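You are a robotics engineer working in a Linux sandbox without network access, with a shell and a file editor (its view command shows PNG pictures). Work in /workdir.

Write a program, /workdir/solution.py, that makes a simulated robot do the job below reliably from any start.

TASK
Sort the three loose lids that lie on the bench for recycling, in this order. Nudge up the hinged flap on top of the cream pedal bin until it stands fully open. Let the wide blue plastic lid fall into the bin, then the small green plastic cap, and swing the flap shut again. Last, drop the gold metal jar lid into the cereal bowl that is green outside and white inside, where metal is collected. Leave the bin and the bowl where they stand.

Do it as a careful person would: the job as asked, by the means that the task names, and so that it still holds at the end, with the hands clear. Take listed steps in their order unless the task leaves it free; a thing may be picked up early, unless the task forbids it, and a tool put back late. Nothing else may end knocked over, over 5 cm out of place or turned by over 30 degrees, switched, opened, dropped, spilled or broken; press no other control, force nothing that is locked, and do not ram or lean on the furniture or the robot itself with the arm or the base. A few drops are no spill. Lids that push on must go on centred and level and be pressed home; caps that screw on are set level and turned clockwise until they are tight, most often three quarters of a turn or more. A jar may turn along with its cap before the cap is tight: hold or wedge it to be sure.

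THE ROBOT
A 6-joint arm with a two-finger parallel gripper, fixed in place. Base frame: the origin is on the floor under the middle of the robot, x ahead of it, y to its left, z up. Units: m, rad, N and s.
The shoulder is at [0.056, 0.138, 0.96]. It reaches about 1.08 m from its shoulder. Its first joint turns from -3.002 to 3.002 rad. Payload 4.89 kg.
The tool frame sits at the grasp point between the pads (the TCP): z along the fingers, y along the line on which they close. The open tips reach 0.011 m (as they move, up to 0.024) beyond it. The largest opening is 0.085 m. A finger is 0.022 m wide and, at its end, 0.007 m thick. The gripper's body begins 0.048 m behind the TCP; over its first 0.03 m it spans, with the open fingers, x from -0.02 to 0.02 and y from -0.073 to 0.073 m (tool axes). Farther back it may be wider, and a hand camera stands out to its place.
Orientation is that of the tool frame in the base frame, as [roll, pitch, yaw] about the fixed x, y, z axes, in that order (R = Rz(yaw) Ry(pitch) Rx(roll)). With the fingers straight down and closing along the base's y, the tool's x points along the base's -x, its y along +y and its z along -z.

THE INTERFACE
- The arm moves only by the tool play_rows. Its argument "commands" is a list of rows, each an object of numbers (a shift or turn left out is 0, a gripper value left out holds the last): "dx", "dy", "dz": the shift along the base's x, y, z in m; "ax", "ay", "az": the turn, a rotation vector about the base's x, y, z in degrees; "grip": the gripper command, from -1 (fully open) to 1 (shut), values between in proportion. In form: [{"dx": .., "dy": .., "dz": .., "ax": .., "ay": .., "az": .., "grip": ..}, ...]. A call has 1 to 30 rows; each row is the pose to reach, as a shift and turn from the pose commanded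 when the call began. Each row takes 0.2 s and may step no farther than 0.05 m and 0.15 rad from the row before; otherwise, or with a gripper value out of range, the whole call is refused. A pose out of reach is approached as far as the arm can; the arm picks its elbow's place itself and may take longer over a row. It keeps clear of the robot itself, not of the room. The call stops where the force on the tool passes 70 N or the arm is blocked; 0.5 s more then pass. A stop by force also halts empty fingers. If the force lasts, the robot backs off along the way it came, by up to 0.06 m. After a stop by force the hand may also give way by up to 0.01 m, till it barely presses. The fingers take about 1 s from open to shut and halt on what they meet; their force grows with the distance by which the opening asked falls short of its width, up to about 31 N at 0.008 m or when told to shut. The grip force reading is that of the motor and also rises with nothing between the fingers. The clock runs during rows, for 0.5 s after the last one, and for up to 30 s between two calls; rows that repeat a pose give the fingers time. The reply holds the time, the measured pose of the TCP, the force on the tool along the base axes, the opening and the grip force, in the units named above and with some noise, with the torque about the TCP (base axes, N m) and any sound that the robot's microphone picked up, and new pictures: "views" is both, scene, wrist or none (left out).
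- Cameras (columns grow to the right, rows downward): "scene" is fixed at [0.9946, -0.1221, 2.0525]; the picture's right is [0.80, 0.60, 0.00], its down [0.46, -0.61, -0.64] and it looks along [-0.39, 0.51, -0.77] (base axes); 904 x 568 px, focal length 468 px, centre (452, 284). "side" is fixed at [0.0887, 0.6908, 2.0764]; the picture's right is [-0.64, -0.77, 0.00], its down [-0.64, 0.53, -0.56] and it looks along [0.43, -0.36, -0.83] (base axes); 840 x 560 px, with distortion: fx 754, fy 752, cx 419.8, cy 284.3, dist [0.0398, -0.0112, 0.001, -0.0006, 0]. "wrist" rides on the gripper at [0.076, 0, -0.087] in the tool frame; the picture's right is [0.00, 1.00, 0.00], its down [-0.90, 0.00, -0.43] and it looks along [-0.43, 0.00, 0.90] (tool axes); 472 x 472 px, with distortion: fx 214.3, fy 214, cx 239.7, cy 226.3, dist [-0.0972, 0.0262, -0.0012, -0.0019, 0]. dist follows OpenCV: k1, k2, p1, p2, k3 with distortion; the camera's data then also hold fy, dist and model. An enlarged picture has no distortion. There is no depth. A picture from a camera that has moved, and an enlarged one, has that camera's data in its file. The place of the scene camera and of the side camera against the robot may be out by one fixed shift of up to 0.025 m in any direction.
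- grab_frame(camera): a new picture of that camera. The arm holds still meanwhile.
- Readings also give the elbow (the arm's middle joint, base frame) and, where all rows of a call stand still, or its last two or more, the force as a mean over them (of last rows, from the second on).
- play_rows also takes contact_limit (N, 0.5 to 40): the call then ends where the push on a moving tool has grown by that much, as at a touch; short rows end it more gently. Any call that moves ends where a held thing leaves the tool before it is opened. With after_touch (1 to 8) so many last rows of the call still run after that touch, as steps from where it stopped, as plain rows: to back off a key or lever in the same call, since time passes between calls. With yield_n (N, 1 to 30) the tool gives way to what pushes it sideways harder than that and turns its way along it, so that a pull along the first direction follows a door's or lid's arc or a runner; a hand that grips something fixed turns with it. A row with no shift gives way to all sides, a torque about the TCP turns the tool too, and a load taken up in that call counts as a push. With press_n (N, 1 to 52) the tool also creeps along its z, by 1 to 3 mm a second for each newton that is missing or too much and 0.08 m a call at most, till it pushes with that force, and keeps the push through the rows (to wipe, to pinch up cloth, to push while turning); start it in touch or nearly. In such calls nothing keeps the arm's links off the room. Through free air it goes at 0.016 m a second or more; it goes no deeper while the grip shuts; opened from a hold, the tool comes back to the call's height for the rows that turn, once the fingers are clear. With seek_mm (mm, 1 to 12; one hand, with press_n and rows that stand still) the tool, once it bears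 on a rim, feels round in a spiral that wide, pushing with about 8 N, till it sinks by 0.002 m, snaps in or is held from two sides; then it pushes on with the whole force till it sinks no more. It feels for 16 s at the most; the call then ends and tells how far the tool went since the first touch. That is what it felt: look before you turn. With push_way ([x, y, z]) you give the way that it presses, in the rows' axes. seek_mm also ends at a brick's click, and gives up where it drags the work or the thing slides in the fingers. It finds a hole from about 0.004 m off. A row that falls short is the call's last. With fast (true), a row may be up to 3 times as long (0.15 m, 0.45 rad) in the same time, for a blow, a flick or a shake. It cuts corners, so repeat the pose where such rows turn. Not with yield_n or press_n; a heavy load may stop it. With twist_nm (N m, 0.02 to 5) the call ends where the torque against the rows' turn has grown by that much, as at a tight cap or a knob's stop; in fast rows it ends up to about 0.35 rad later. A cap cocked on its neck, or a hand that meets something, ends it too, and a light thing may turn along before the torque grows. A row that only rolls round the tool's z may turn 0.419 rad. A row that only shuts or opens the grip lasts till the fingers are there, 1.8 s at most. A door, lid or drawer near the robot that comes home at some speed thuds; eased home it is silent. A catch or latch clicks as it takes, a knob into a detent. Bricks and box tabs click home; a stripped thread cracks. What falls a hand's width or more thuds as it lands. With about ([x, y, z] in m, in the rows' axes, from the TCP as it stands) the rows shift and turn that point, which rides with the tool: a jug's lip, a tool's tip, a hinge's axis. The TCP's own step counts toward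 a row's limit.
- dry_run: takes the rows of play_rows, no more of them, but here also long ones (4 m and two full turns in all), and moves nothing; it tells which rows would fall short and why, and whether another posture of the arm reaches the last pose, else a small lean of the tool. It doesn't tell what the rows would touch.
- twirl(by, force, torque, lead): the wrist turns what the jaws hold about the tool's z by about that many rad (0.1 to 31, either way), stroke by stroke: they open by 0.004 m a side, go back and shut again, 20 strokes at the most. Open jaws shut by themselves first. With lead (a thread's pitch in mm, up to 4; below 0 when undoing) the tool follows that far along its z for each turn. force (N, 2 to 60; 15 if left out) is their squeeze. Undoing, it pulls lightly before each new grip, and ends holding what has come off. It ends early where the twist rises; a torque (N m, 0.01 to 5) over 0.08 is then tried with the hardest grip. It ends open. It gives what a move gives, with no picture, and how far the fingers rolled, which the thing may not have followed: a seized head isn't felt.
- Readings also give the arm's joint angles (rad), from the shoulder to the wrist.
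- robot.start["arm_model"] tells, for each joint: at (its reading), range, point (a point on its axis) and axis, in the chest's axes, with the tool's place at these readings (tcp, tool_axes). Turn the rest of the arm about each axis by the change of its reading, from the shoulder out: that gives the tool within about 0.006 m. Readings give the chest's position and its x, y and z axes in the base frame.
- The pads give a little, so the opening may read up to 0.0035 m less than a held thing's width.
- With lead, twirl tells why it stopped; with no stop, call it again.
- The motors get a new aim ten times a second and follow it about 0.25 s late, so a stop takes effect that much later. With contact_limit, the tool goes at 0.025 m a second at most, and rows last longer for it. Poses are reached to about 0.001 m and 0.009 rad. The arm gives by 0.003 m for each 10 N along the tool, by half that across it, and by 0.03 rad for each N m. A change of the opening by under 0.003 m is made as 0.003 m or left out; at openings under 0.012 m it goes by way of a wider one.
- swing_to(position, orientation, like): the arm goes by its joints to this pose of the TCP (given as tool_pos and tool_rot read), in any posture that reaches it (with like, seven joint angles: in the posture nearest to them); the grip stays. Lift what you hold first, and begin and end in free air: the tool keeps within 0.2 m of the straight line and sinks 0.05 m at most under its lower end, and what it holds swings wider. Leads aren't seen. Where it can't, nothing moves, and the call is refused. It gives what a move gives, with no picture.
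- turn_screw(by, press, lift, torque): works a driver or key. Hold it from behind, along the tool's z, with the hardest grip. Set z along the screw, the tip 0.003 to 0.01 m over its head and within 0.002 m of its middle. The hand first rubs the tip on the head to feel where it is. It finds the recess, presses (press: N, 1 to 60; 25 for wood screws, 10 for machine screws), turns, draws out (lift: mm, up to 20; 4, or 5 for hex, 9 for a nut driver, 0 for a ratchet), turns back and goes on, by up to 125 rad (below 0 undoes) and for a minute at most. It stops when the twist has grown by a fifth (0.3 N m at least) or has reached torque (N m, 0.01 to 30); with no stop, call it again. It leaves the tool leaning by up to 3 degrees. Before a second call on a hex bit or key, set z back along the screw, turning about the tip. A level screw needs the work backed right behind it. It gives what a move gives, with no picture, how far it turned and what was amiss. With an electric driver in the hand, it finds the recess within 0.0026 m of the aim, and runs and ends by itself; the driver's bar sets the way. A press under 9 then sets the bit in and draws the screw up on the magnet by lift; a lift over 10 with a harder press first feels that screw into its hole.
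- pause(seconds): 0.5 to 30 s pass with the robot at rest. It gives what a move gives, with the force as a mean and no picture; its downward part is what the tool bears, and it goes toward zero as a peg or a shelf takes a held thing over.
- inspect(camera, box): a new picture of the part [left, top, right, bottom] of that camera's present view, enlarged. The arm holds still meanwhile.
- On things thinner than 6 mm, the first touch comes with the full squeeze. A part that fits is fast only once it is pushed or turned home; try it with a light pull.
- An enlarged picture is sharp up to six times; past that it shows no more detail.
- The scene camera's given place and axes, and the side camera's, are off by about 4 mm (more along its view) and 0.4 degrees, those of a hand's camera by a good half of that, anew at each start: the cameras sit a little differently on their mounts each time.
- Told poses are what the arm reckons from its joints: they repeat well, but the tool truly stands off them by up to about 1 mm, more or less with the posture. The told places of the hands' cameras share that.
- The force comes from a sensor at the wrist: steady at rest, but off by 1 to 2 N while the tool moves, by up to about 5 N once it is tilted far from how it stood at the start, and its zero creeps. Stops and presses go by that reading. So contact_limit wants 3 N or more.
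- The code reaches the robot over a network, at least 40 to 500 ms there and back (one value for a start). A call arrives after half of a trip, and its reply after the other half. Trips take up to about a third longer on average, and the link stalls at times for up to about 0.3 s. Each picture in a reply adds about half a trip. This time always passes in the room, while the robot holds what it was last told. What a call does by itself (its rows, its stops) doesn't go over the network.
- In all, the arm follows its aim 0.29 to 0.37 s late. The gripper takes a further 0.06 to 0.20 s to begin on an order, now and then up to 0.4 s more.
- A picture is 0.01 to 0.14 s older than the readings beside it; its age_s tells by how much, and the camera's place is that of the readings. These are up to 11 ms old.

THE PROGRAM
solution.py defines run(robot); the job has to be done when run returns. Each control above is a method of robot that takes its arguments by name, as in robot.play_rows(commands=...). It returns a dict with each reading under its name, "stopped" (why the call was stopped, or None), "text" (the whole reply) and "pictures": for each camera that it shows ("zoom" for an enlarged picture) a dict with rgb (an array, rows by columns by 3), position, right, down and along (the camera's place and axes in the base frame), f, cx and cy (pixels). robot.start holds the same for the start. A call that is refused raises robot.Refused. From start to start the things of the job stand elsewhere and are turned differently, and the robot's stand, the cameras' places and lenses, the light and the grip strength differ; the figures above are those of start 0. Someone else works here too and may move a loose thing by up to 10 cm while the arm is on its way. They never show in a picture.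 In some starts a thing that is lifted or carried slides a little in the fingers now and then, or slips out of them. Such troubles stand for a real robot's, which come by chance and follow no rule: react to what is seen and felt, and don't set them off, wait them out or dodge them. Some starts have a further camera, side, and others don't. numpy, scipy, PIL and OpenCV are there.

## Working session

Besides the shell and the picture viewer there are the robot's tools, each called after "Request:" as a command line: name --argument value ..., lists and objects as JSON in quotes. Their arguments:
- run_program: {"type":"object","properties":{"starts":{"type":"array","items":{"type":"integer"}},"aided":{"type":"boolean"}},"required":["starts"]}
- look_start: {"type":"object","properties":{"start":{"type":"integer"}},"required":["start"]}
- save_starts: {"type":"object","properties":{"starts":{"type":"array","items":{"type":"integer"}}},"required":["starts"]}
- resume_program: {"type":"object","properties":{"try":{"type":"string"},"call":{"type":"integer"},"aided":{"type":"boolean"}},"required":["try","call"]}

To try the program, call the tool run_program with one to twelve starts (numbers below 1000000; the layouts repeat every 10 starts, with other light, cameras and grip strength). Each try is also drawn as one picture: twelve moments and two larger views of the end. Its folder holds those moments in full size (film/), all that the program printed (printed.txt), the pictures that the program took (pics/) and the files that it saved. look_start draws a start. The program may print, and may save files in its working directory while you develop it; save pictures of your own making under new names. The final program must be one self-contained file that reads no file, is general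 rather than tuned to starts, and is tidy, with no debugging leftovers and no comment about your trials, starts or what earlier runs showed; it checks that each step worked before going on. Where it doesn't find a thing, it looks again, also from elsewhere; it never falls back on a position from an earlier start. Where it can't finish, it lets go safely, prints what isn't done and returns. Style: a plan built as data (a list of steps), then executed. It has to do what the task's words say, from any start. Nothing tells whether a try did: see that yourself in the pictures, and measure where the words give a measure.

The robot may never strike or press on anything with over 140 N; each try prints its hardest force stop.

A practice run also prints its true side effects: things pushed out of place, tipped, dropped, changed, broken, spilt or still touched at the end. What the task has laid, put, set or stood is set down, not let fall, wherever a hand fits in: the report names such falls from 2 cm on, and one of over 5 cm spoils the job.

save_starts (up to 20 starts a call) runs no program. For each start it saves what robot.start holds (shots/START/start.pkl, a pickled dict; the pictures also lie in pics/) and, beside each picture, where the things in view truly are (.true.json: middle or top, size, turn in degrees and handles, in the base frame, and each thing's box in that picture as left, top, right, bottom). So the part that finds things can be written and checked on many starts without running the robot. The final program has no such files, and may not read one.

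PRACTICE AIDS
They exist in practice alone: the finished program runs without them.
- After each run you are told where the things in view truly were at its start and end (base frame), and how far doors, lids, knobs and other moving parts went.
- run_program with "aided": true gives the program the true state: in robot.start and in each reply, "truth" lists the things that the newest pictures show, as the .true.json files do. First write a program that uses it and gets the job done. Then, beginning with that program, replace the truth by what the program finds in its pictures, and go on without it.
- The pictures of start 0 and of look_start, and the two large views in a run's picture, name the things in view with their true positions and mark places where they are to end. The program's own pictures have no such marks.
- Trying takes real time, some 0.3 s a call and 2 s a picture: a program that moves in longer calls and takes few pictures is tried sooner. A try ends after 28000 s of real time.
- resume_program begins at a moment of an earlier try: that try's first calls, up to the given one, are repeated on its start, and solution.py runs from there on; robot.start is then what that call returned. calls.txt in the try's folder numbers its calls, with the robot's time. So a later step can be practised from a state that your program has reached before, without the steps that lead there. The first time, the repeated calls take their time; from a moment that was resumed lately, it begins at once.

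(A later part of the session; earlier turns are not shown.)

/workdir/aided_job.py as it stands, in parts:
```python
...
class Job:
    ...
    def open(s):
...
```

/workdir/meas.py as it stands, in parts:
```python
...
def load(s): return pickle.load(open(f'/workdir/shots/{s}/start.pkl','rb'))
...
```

View /workdir/start0/pics/000_scene.png

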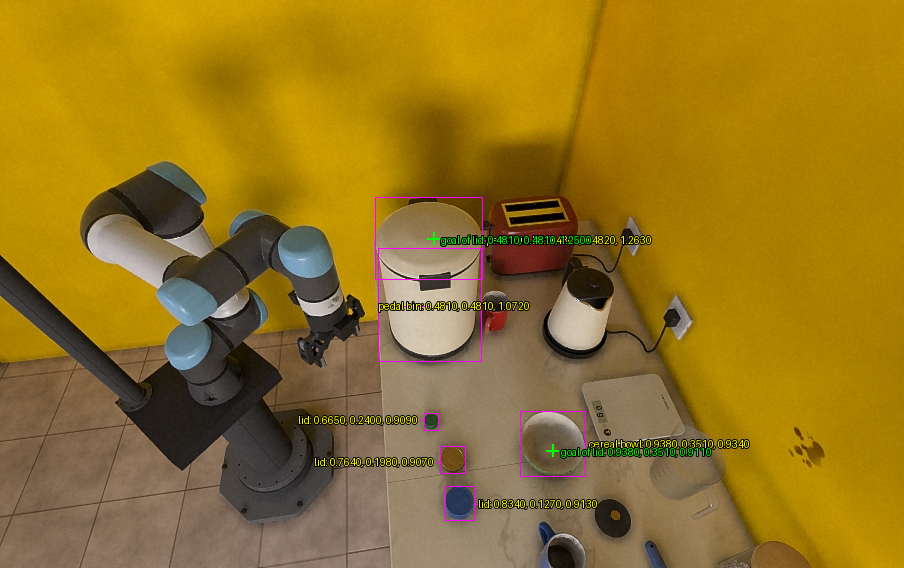

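View /workdir/start0/pics/000_side.png

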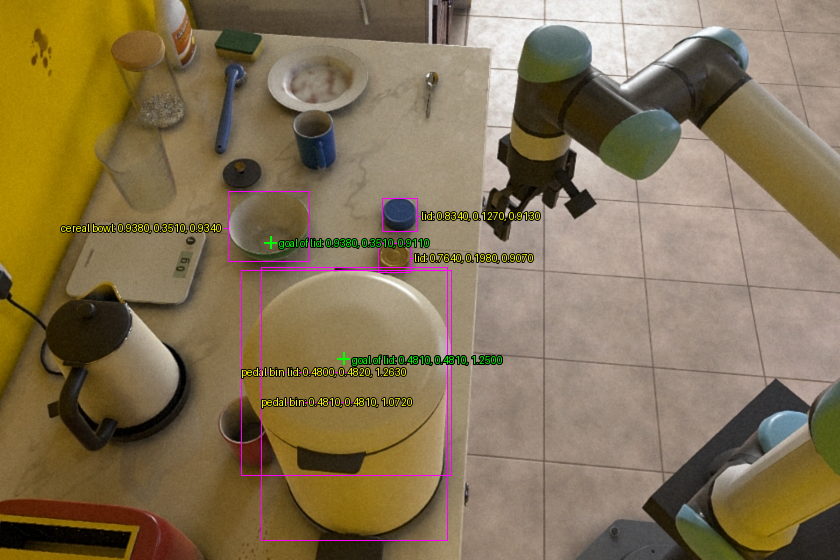

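```bash
cd /workdir && sed -n 60,90p runs/008_start2/printed.txt | cut -c1-200; echo ....; grep -n -A16 'w 0.036' runs/008_start8/printed.txt | head -70 | cut -c1-200; cat runs/008_start2/calls.txt | sed -n 1,8p | cut -c1-300
```

```text
   flap 94.0
  t 89.1 [0.5101, 0.5379, 1.3545] F [-0.1, 1.5, 0.9] w 0.0852 0.0  
  t 93.1 [0.6985, 0.2926, 1.5013] F [0.1, 2.6, 0.7] w 0.0852 0.1  
  t 96.7 [0.7002, 0.2767, 1.0497] F [0.0, 0.8, 0.5] w 0.0852 0.0  
   flap 94.0
  t 98.4 [0.6998, 0.2758, 0.9699] F [-0.6, 0.7, 0.7] w 0.0852 0.0  
   flap 94.0
  t 99.5 [0.6996, 0.2755, 0.9513] F [-0.1, 0.8, 1.0] w 0.0852 0.0  
  t 101.4 [0.7002, 0.276, 0.9268] F [-0.5, 0.4, 0.7] w 0.0852 0.2  
  t 103.4 [0.7001, 0.276, 0.9269] F [-0.3, 0.6, 1.0] w 0.0364 40.7  
   flap 94.0
  t 105.7 [0.7003, 0.2763, 1.0497] F [-0.7, 0.6, 0.1] w 0.0364 41.1  
  t 108.8 [0.7037, 0.2759, 1.3645] F [0.6, 2.8, 0.5] w 0.0232 0.0 stopped in row 11: the held thing left the tool; the commanded pose is now the measured one ['heard: thud', 'stopped in row 11: the he
TROUBLE the arm stopped short: stopped in row 11: the held thing left the tool; the commanded pose is now the measured one
   flap 94.0
   MOVED green cap [0.7   0.276 0.909] [0.914, 0.479, 0.918] 90
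   flap 94.0
   flap 94.0
  t 112.4 [0.7037, 0.2759, 1.3646] F [0.0, 3.0, 0.7] w 0.0852 0.0  
  t 116.2 [0.9137, 0.4793, 1.0503] F [0.3, 2.0, 0.7] w 0.0852 0.1  
   flap 94.0
  t 117.9 [0.9141, 0.4791, 0.9718] F [-0.1, 2.3, 4.0] w 0.0852 0.5  
   flap 94.0
   MOVED green cap [0.914 0.479 0.918] [0.914, 0.482, 0.918] 89
  t 119.4 [0.9141, 0.4787, 1.0476] F [0.2, 2.5, 0.5] w 0.0852 0.0  
  t 120.4 [0.9141, 0.4819, 1.0502] F [0.3, 2.2, 0.8] w 0.0852 0.0  
   flap 94.0
  t 122.1 [0.9138, 0.482, 0.9715] F [0.3, 1.9, 4.1] w 0.0852 0.8  
   flap 94.0
  t 123.2 [0.9134, 0.482, 0.9593] F [-1.0, 2.2, 1.7] w 0.0852 0.6  
  t 124.6 [0.9142, 0.4817, 0.9532] F [-1.0, 1.4, 1.9] w 0.0852 0.5 stopped in row 4: the force on the tool changed by as much as was asked; the commanded pose now lies on the row's line, as far along 
....
61:  t 99.8 [0.7001, 0.2757, 0.9261] F [0.0, -0.1, -0.1] w 0.0364 28.0  
62-   flap 94.0
63:  t 102.5 [0.6996, 0.2765, 1.0503] F [0.2, 0.0, -0.3] w 0.0364 29.2  
64-  t 105.5 [0.5911, 0.3687, 1.2939] F [-1.0, 0.2, 1.1] w 0.0231 0.1 stopped in row 10: the held thing left the tool; the commanded pose is now the measured one ['heard: thud', 'stopped in row 10: th
65-TROUBLE the arm stopped short: stopped in row 10: the held thing left the tool; the commanded pose is now the measured one
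66-   flap 94.0
67-   MOVED green cap [0.7   0.276 0.909] [0.715, 0.431, 0.909] 180
68-   flap 94.0
69-   flap 94.0
70-  t 110.3 [0.591, 0.3688, 1.2938] F [-0.6, -0.2, 0.7] w 0.0853 0.0  
71-  t 113.0 [0.7151, 0.431, 1.0496] F [0.5, -0.1, 0.0] w 0.0853 0.1  
72-   flap 94.0
73-  t 115.1 [0.7151, 0.4309, 0.9697] F [0.3, 0.3, 0.4] w 0.0853 0.1  
74-   flap 94.0
75-  t 116.7 [0.7154, 0.431, 0.9517] F [0.2, -0.2, -0.1] w 0.0853 0.1  
76-  t 118.8 [0.715, 0.4309, 0.9261] F [0.0, -0.3, 0.3] w 0.0853 0.0  
77-  t 120.6 [0.7149, 0.431, 0.9264] F [0.1, -0.7, 0.5] w 0.0359 28.9  
78-   flap 94.0
79-  t 123.4 [0.7144, 0.4312, 1.0494] F [0.0, 0.1, -0.3] w 0.0359 28.9  
1 2.8 s play_rows
2 2.8 s grab_frame
3 4.9 s play_rows
4 5.0 s grab_frame
5 6.6 s play_rows
6 10.8 s play_rows
7 10.9 s grab_frame
8 14.5 s play_rows
```

```bash
cd /workdir && python3 - <<'E'
import pickle
st=pickle.load(open('shots/3/start.pkl','rb'))
print({k:(v if k not in('pictures',) else list(v)) for k,v in st.items()})
print({k:v for k,v in st['pictures']['wrist'].items() if k!='rgb'})
E
grep -n 'w 0.06[0-9]* [1-9][0-9]' -A2 runs/008_start3/printed.txt | cut -c1-200 | head -40
```

```text
{'stopped': None, 'text': 'time_s: 0.0\ntool_pos: [0.51, 0.1092, 1.2298]\ntool_rot: [-3.14, 0.0, 3.141]\nforce: [0.0, 0.0, 0.0]\ntorque: [0.0, 0.0, 0.0]\nwidth: 0.0851\ngrasp_force: 0.0\njoint angles: [-0.054, -0.091, 0.0, 1.433, 1.342, 1.573, -0.056]\nelbow: [0.022, 0.0088, 1.383]\nchest position: [-0.0001, 0.0001, 0.9599]\nchest axes: [[1.0, 0.0, 0.0], [0.0, 1.0, 0.0], [0.0, 0.0, 1.0]]', 'time_s': 0.0, 'tool_pos': [0.51, 0.1092, 1.2298], 'tool_rot': [-3.14, 0.0, 3.141], 'force': [0.0, 0.0, 0.0], 'torque': [0.0, 0.0, 0.0], 'width': 0.0851, 'grasp_force': 0.0, 'joint angles': [-0.054, -0.091, 0.0, 1.433, 1.342, 1.573, -0.056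], 'elbow': [0.022, 0.0088, 1.383], 'chest position': [-0.0001, 0.0001, 0.9599], 'chest axes': [[1.0, 0.0, 0.0], [0.0, 1.0, 0.0], [0.0, 0.0, 1.0]], 'pictures': ['scene', 'wrist', 'side'], 'arm_model': {'at': [-0.0548, -0.09076, 0.0, 1.43344, 1.34268, 1.57184, -0.05515], 'range': [[-2.96706, 2.96706], [-1.65806, 1.95477], [0.0, 0.0], [0.03491, 2.86234], [-1.15192, 4.76475], [-2.96706, 2.96706], [-3.05433, 3.05433]], 'point': [[0.06, 0.0, 0.0], [0.0675, 0.1378, 0.0], [0.0675, 0.1378, 0.0], [0.0219, 0.0091, 0.4233], [0.4032, -0.0118, 0.5119], [0.4102, 0.115, 0.5119], [0.51, 0.1094, 0.4119]], 'axis': [[0.0, 0.0, 1.0], [0.0547, 0.9985, 0.0], [0.0, 0.0, 0.0], [0.0547, 0.9985, 0.0], [-0.0547, -0.9985, 0.0], [-0.9985, 0.0547, 0.0001], [-0.0002, -0.0011, -1.0]], 'slides': [False, False, False, False, False, False, False], 'tcp': [0.51, 0.1093, 0.2698], 'tool_axes': [[-1.0, -0.0004, 0.0002], [-0.0004, 1.0, -0.0011], [-0.0002, -0.0011, -1.0]]}}
{'position': array([0.4343, 0.1098, 1.3176]), 'right': array([9.e-04, 1.e+00, 8.e-04]), 'down': array([ 0.9031, -0.0012,  0.4295]), 'along': array([ 4.295e-01,  3.000e-04, -9.031e-01]), 'f': 214.3, 'cx': 239.7, 'cy': 226.3, 'fy': 214.0, 'dist': array([-0.0972,  0.0262, -0.0012, -0.0019,  0.    ]), 'model': 'radial', 'age_s': 0.029}
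42:  t 61.9 [0.7297, -0.3496, 0.9203] F [0.0, 0.3, 0.8] w 0.0646 31.7  
43-   flap 94.0
44:  t 64.1 [0.7301, -0.3498, 1.0499] F [-0.2, -0.5, -0.3] w 0.0646 31.7  
45:  t 68.9 [0.706, -0.138, 1.5394] F [1.1, 0.3, 0.1] w 0.0643 31.7  
46:  t 73.2 [0.6755, 0.1509, 1.3246] F [0.2, -1.1, 0.3] w 0.0643 31.7  
47-   flap 94.0
48-   MOVED blue lid [ 0.729 -0.351  0.913] [0.672, 0.15, 1.327] 42
--
96:  t 153.2 [0.7298, -0.2505, 0.9217] F [-0.2, -0.5, 0.3] w 0.0608 31.4  
97-   flap -0.0
98:  t 155.4 [0.7298, -0.2495, 1.0499] F [0.1, -0.4, -0.3] w 0.0608 31.3  
99:  t 158.4 [0.9197, -0.2454, 1.148] F [-0.1, -0.8, 0.3] w 0.0605 31.2  
100-   flap -0.0
101-   MOVED gold lid [ 0.729 -0.251  0.907] [0.925, -0.249, 1.135] 24
--
103:  t 160.1 [0.9271, -0.2492, 1.0803] F [0.0, -0.4, 0.6] w 0.0605 31.4  
104:  t 162.0 [0.9266, -0.2486, 0.9796] F [0.3, -0.4, 0.3] w 0.0605 31.8  
105:  t 163.9 [0.9278, -0.2495, 0.9497] F [0.3, -0.8, 1.1] w 0.0605 32.0  
106-  t 165.2 [0.9278, -0.2495, 0.9497] F [0.4, -0.7, 0.9] w 0.0723 0.0  
107-   flap -0.0
```

```bash
cd /workdir && for d in runs/007_start0 runs/008_start*; do echo $d $(grep -o 'roll_open=np.float64([-0-9.]*' $d/printed.txt | sed 's/.*(//') $(grep 'lift force' $d/printed.txt); grep 'push' $d/printed.txt | awk '{printf "%s:%s%s  ",$2,$3,$4} END{print ""}'; done; grep -B1 -A3 push runs/008_start6/printed.txt | cut -c1-150
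```

```text
runs/007_start0 0.0 lift force [ 0.27 0.02 -1.31]
93.5:0.2[90.0]  94.0:-0.22[90.3]  94.5:-0.11[90.8]  95.0:-0.13[91.4]  95.5:0.01[94.0]  96.0:-0.06[94.0]  96.5:-0.1[94.0]  97.0:0.04[94.0]  97.5:-0.07[94.0]  98.0:2.38[94.0]  
runs/008_start1 -24.0 lift force [ 0.92 -0.07 -1.05]
93.5:0.13[91.7]  94.0:0.11[94.0]  94.5:0.27[94.0]  95.0:-0.03[94.0]  95.5:-0.04[94.0]  96.0:3.57[94.0]  
runs/008_start2 -12.0 lift force [ 0.08 0.51 -1.43]
93.5:0.19[90.3]  94.0:0.27[90.8]  94.5:0.58[91.4]  95.0:0.59[91.7]  95.5:0.27[94.0]  96.0:0.02[94.0]  96.5:-0.06[94.0]  97.0:0.47[94.0]  97.5:2.34[94.0]  
runs/008_start3 -24.0 lift force [ 0.06 0.31 -1.29]
93.5:-0.22[94.0]  94.0:-0.33[94.0]  94.5:-0.11[94.0]  95.0:-0.09[94.0]  95.5:-0.16[94.0]  96.0:2.92[94.0]  
runs/008_start4 0.0 lift force [ 1.21 1.32 -0.67]
93.5:0.19[90.0]  94.0:0.17[90.4]  94.5:0.15[91.0]  95.0:-0.12[91.4]  95.5:-0.68[94.0]  96.0:-0.72[94.0]  96.5:-0.28[94.0]  97.0:-0.42[94.0]  97.5:0.36[94.0]  98.0:4.71[94.0]  
runs/008_start5 -24.0 lift force [-0.25 1.08 -0.51]
93.5:0.03[94.0]  94.0:0.04[94.0]  94.5:0.12[94.0]  95.0:-0.09[94.0]  95.5:-0.08[94.0]  96.0:2.31[94.0]  
runs/008_start6 -24.0 lift force [ 0.63 0.19 -1.8 ]
93.5:1.1[93.8]  
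runs/008_start7 0.0 lift force [-0.4 -0.33 -0.54]
93.5:0.61[90.1]  94.0:0.11[90.6]  94.5:0.04[91.0]  95.0:0.18[91.6]  95.5:0.11[94.0]  96.0:0.19[94.0]  96.5:-0.02[94.0]  97.0:-0.12[94.0]  97.5:0.35[94.0]  98.0:5.15[94.0]  
runs/008_start8 -24.0 lift force [ 0.47 0.11 -1.05]
93.5:0.03[94.0]  94.0:0.02[94.0]  94.5:-0.09[94.0]  95.0:-0.12[94.0]  95.5:0.0[94.0]  96.0:3.04[94.0]  
runs/008_start9 -12.0 lift force [ 0.05 -0.38 -0.94]
93.5:-0.21[90.2]  94.0:-0.34[90.6]  94.5:-0.3[91.1]  95.0:-0.02[91.6]  95.5:-0.51[94.0]  96.0:-0.82[94.0]  96.5:-0.59[94.0]  97.0:-0.73[94.0]  97.5:-0.16[94.0]  98.0:4.11[94.0]  
  t 27.5 [0.6613, 0.1979, 1.5054] F [1.1, -3.2, -3.2] w 0.0339 0.1  
   push 93.5 1.1 [93.8]
  t 30.0 [0.6602, 0.1837, 1.5064] F [1.8, -1.8, -2.8] w 0.0339 0.4  
  t 31.9 [0.5956, 0.195, 1.5059] F [1.5, -2.5, -3.5] w 0.0339 0.0  
   flap 94.0
```

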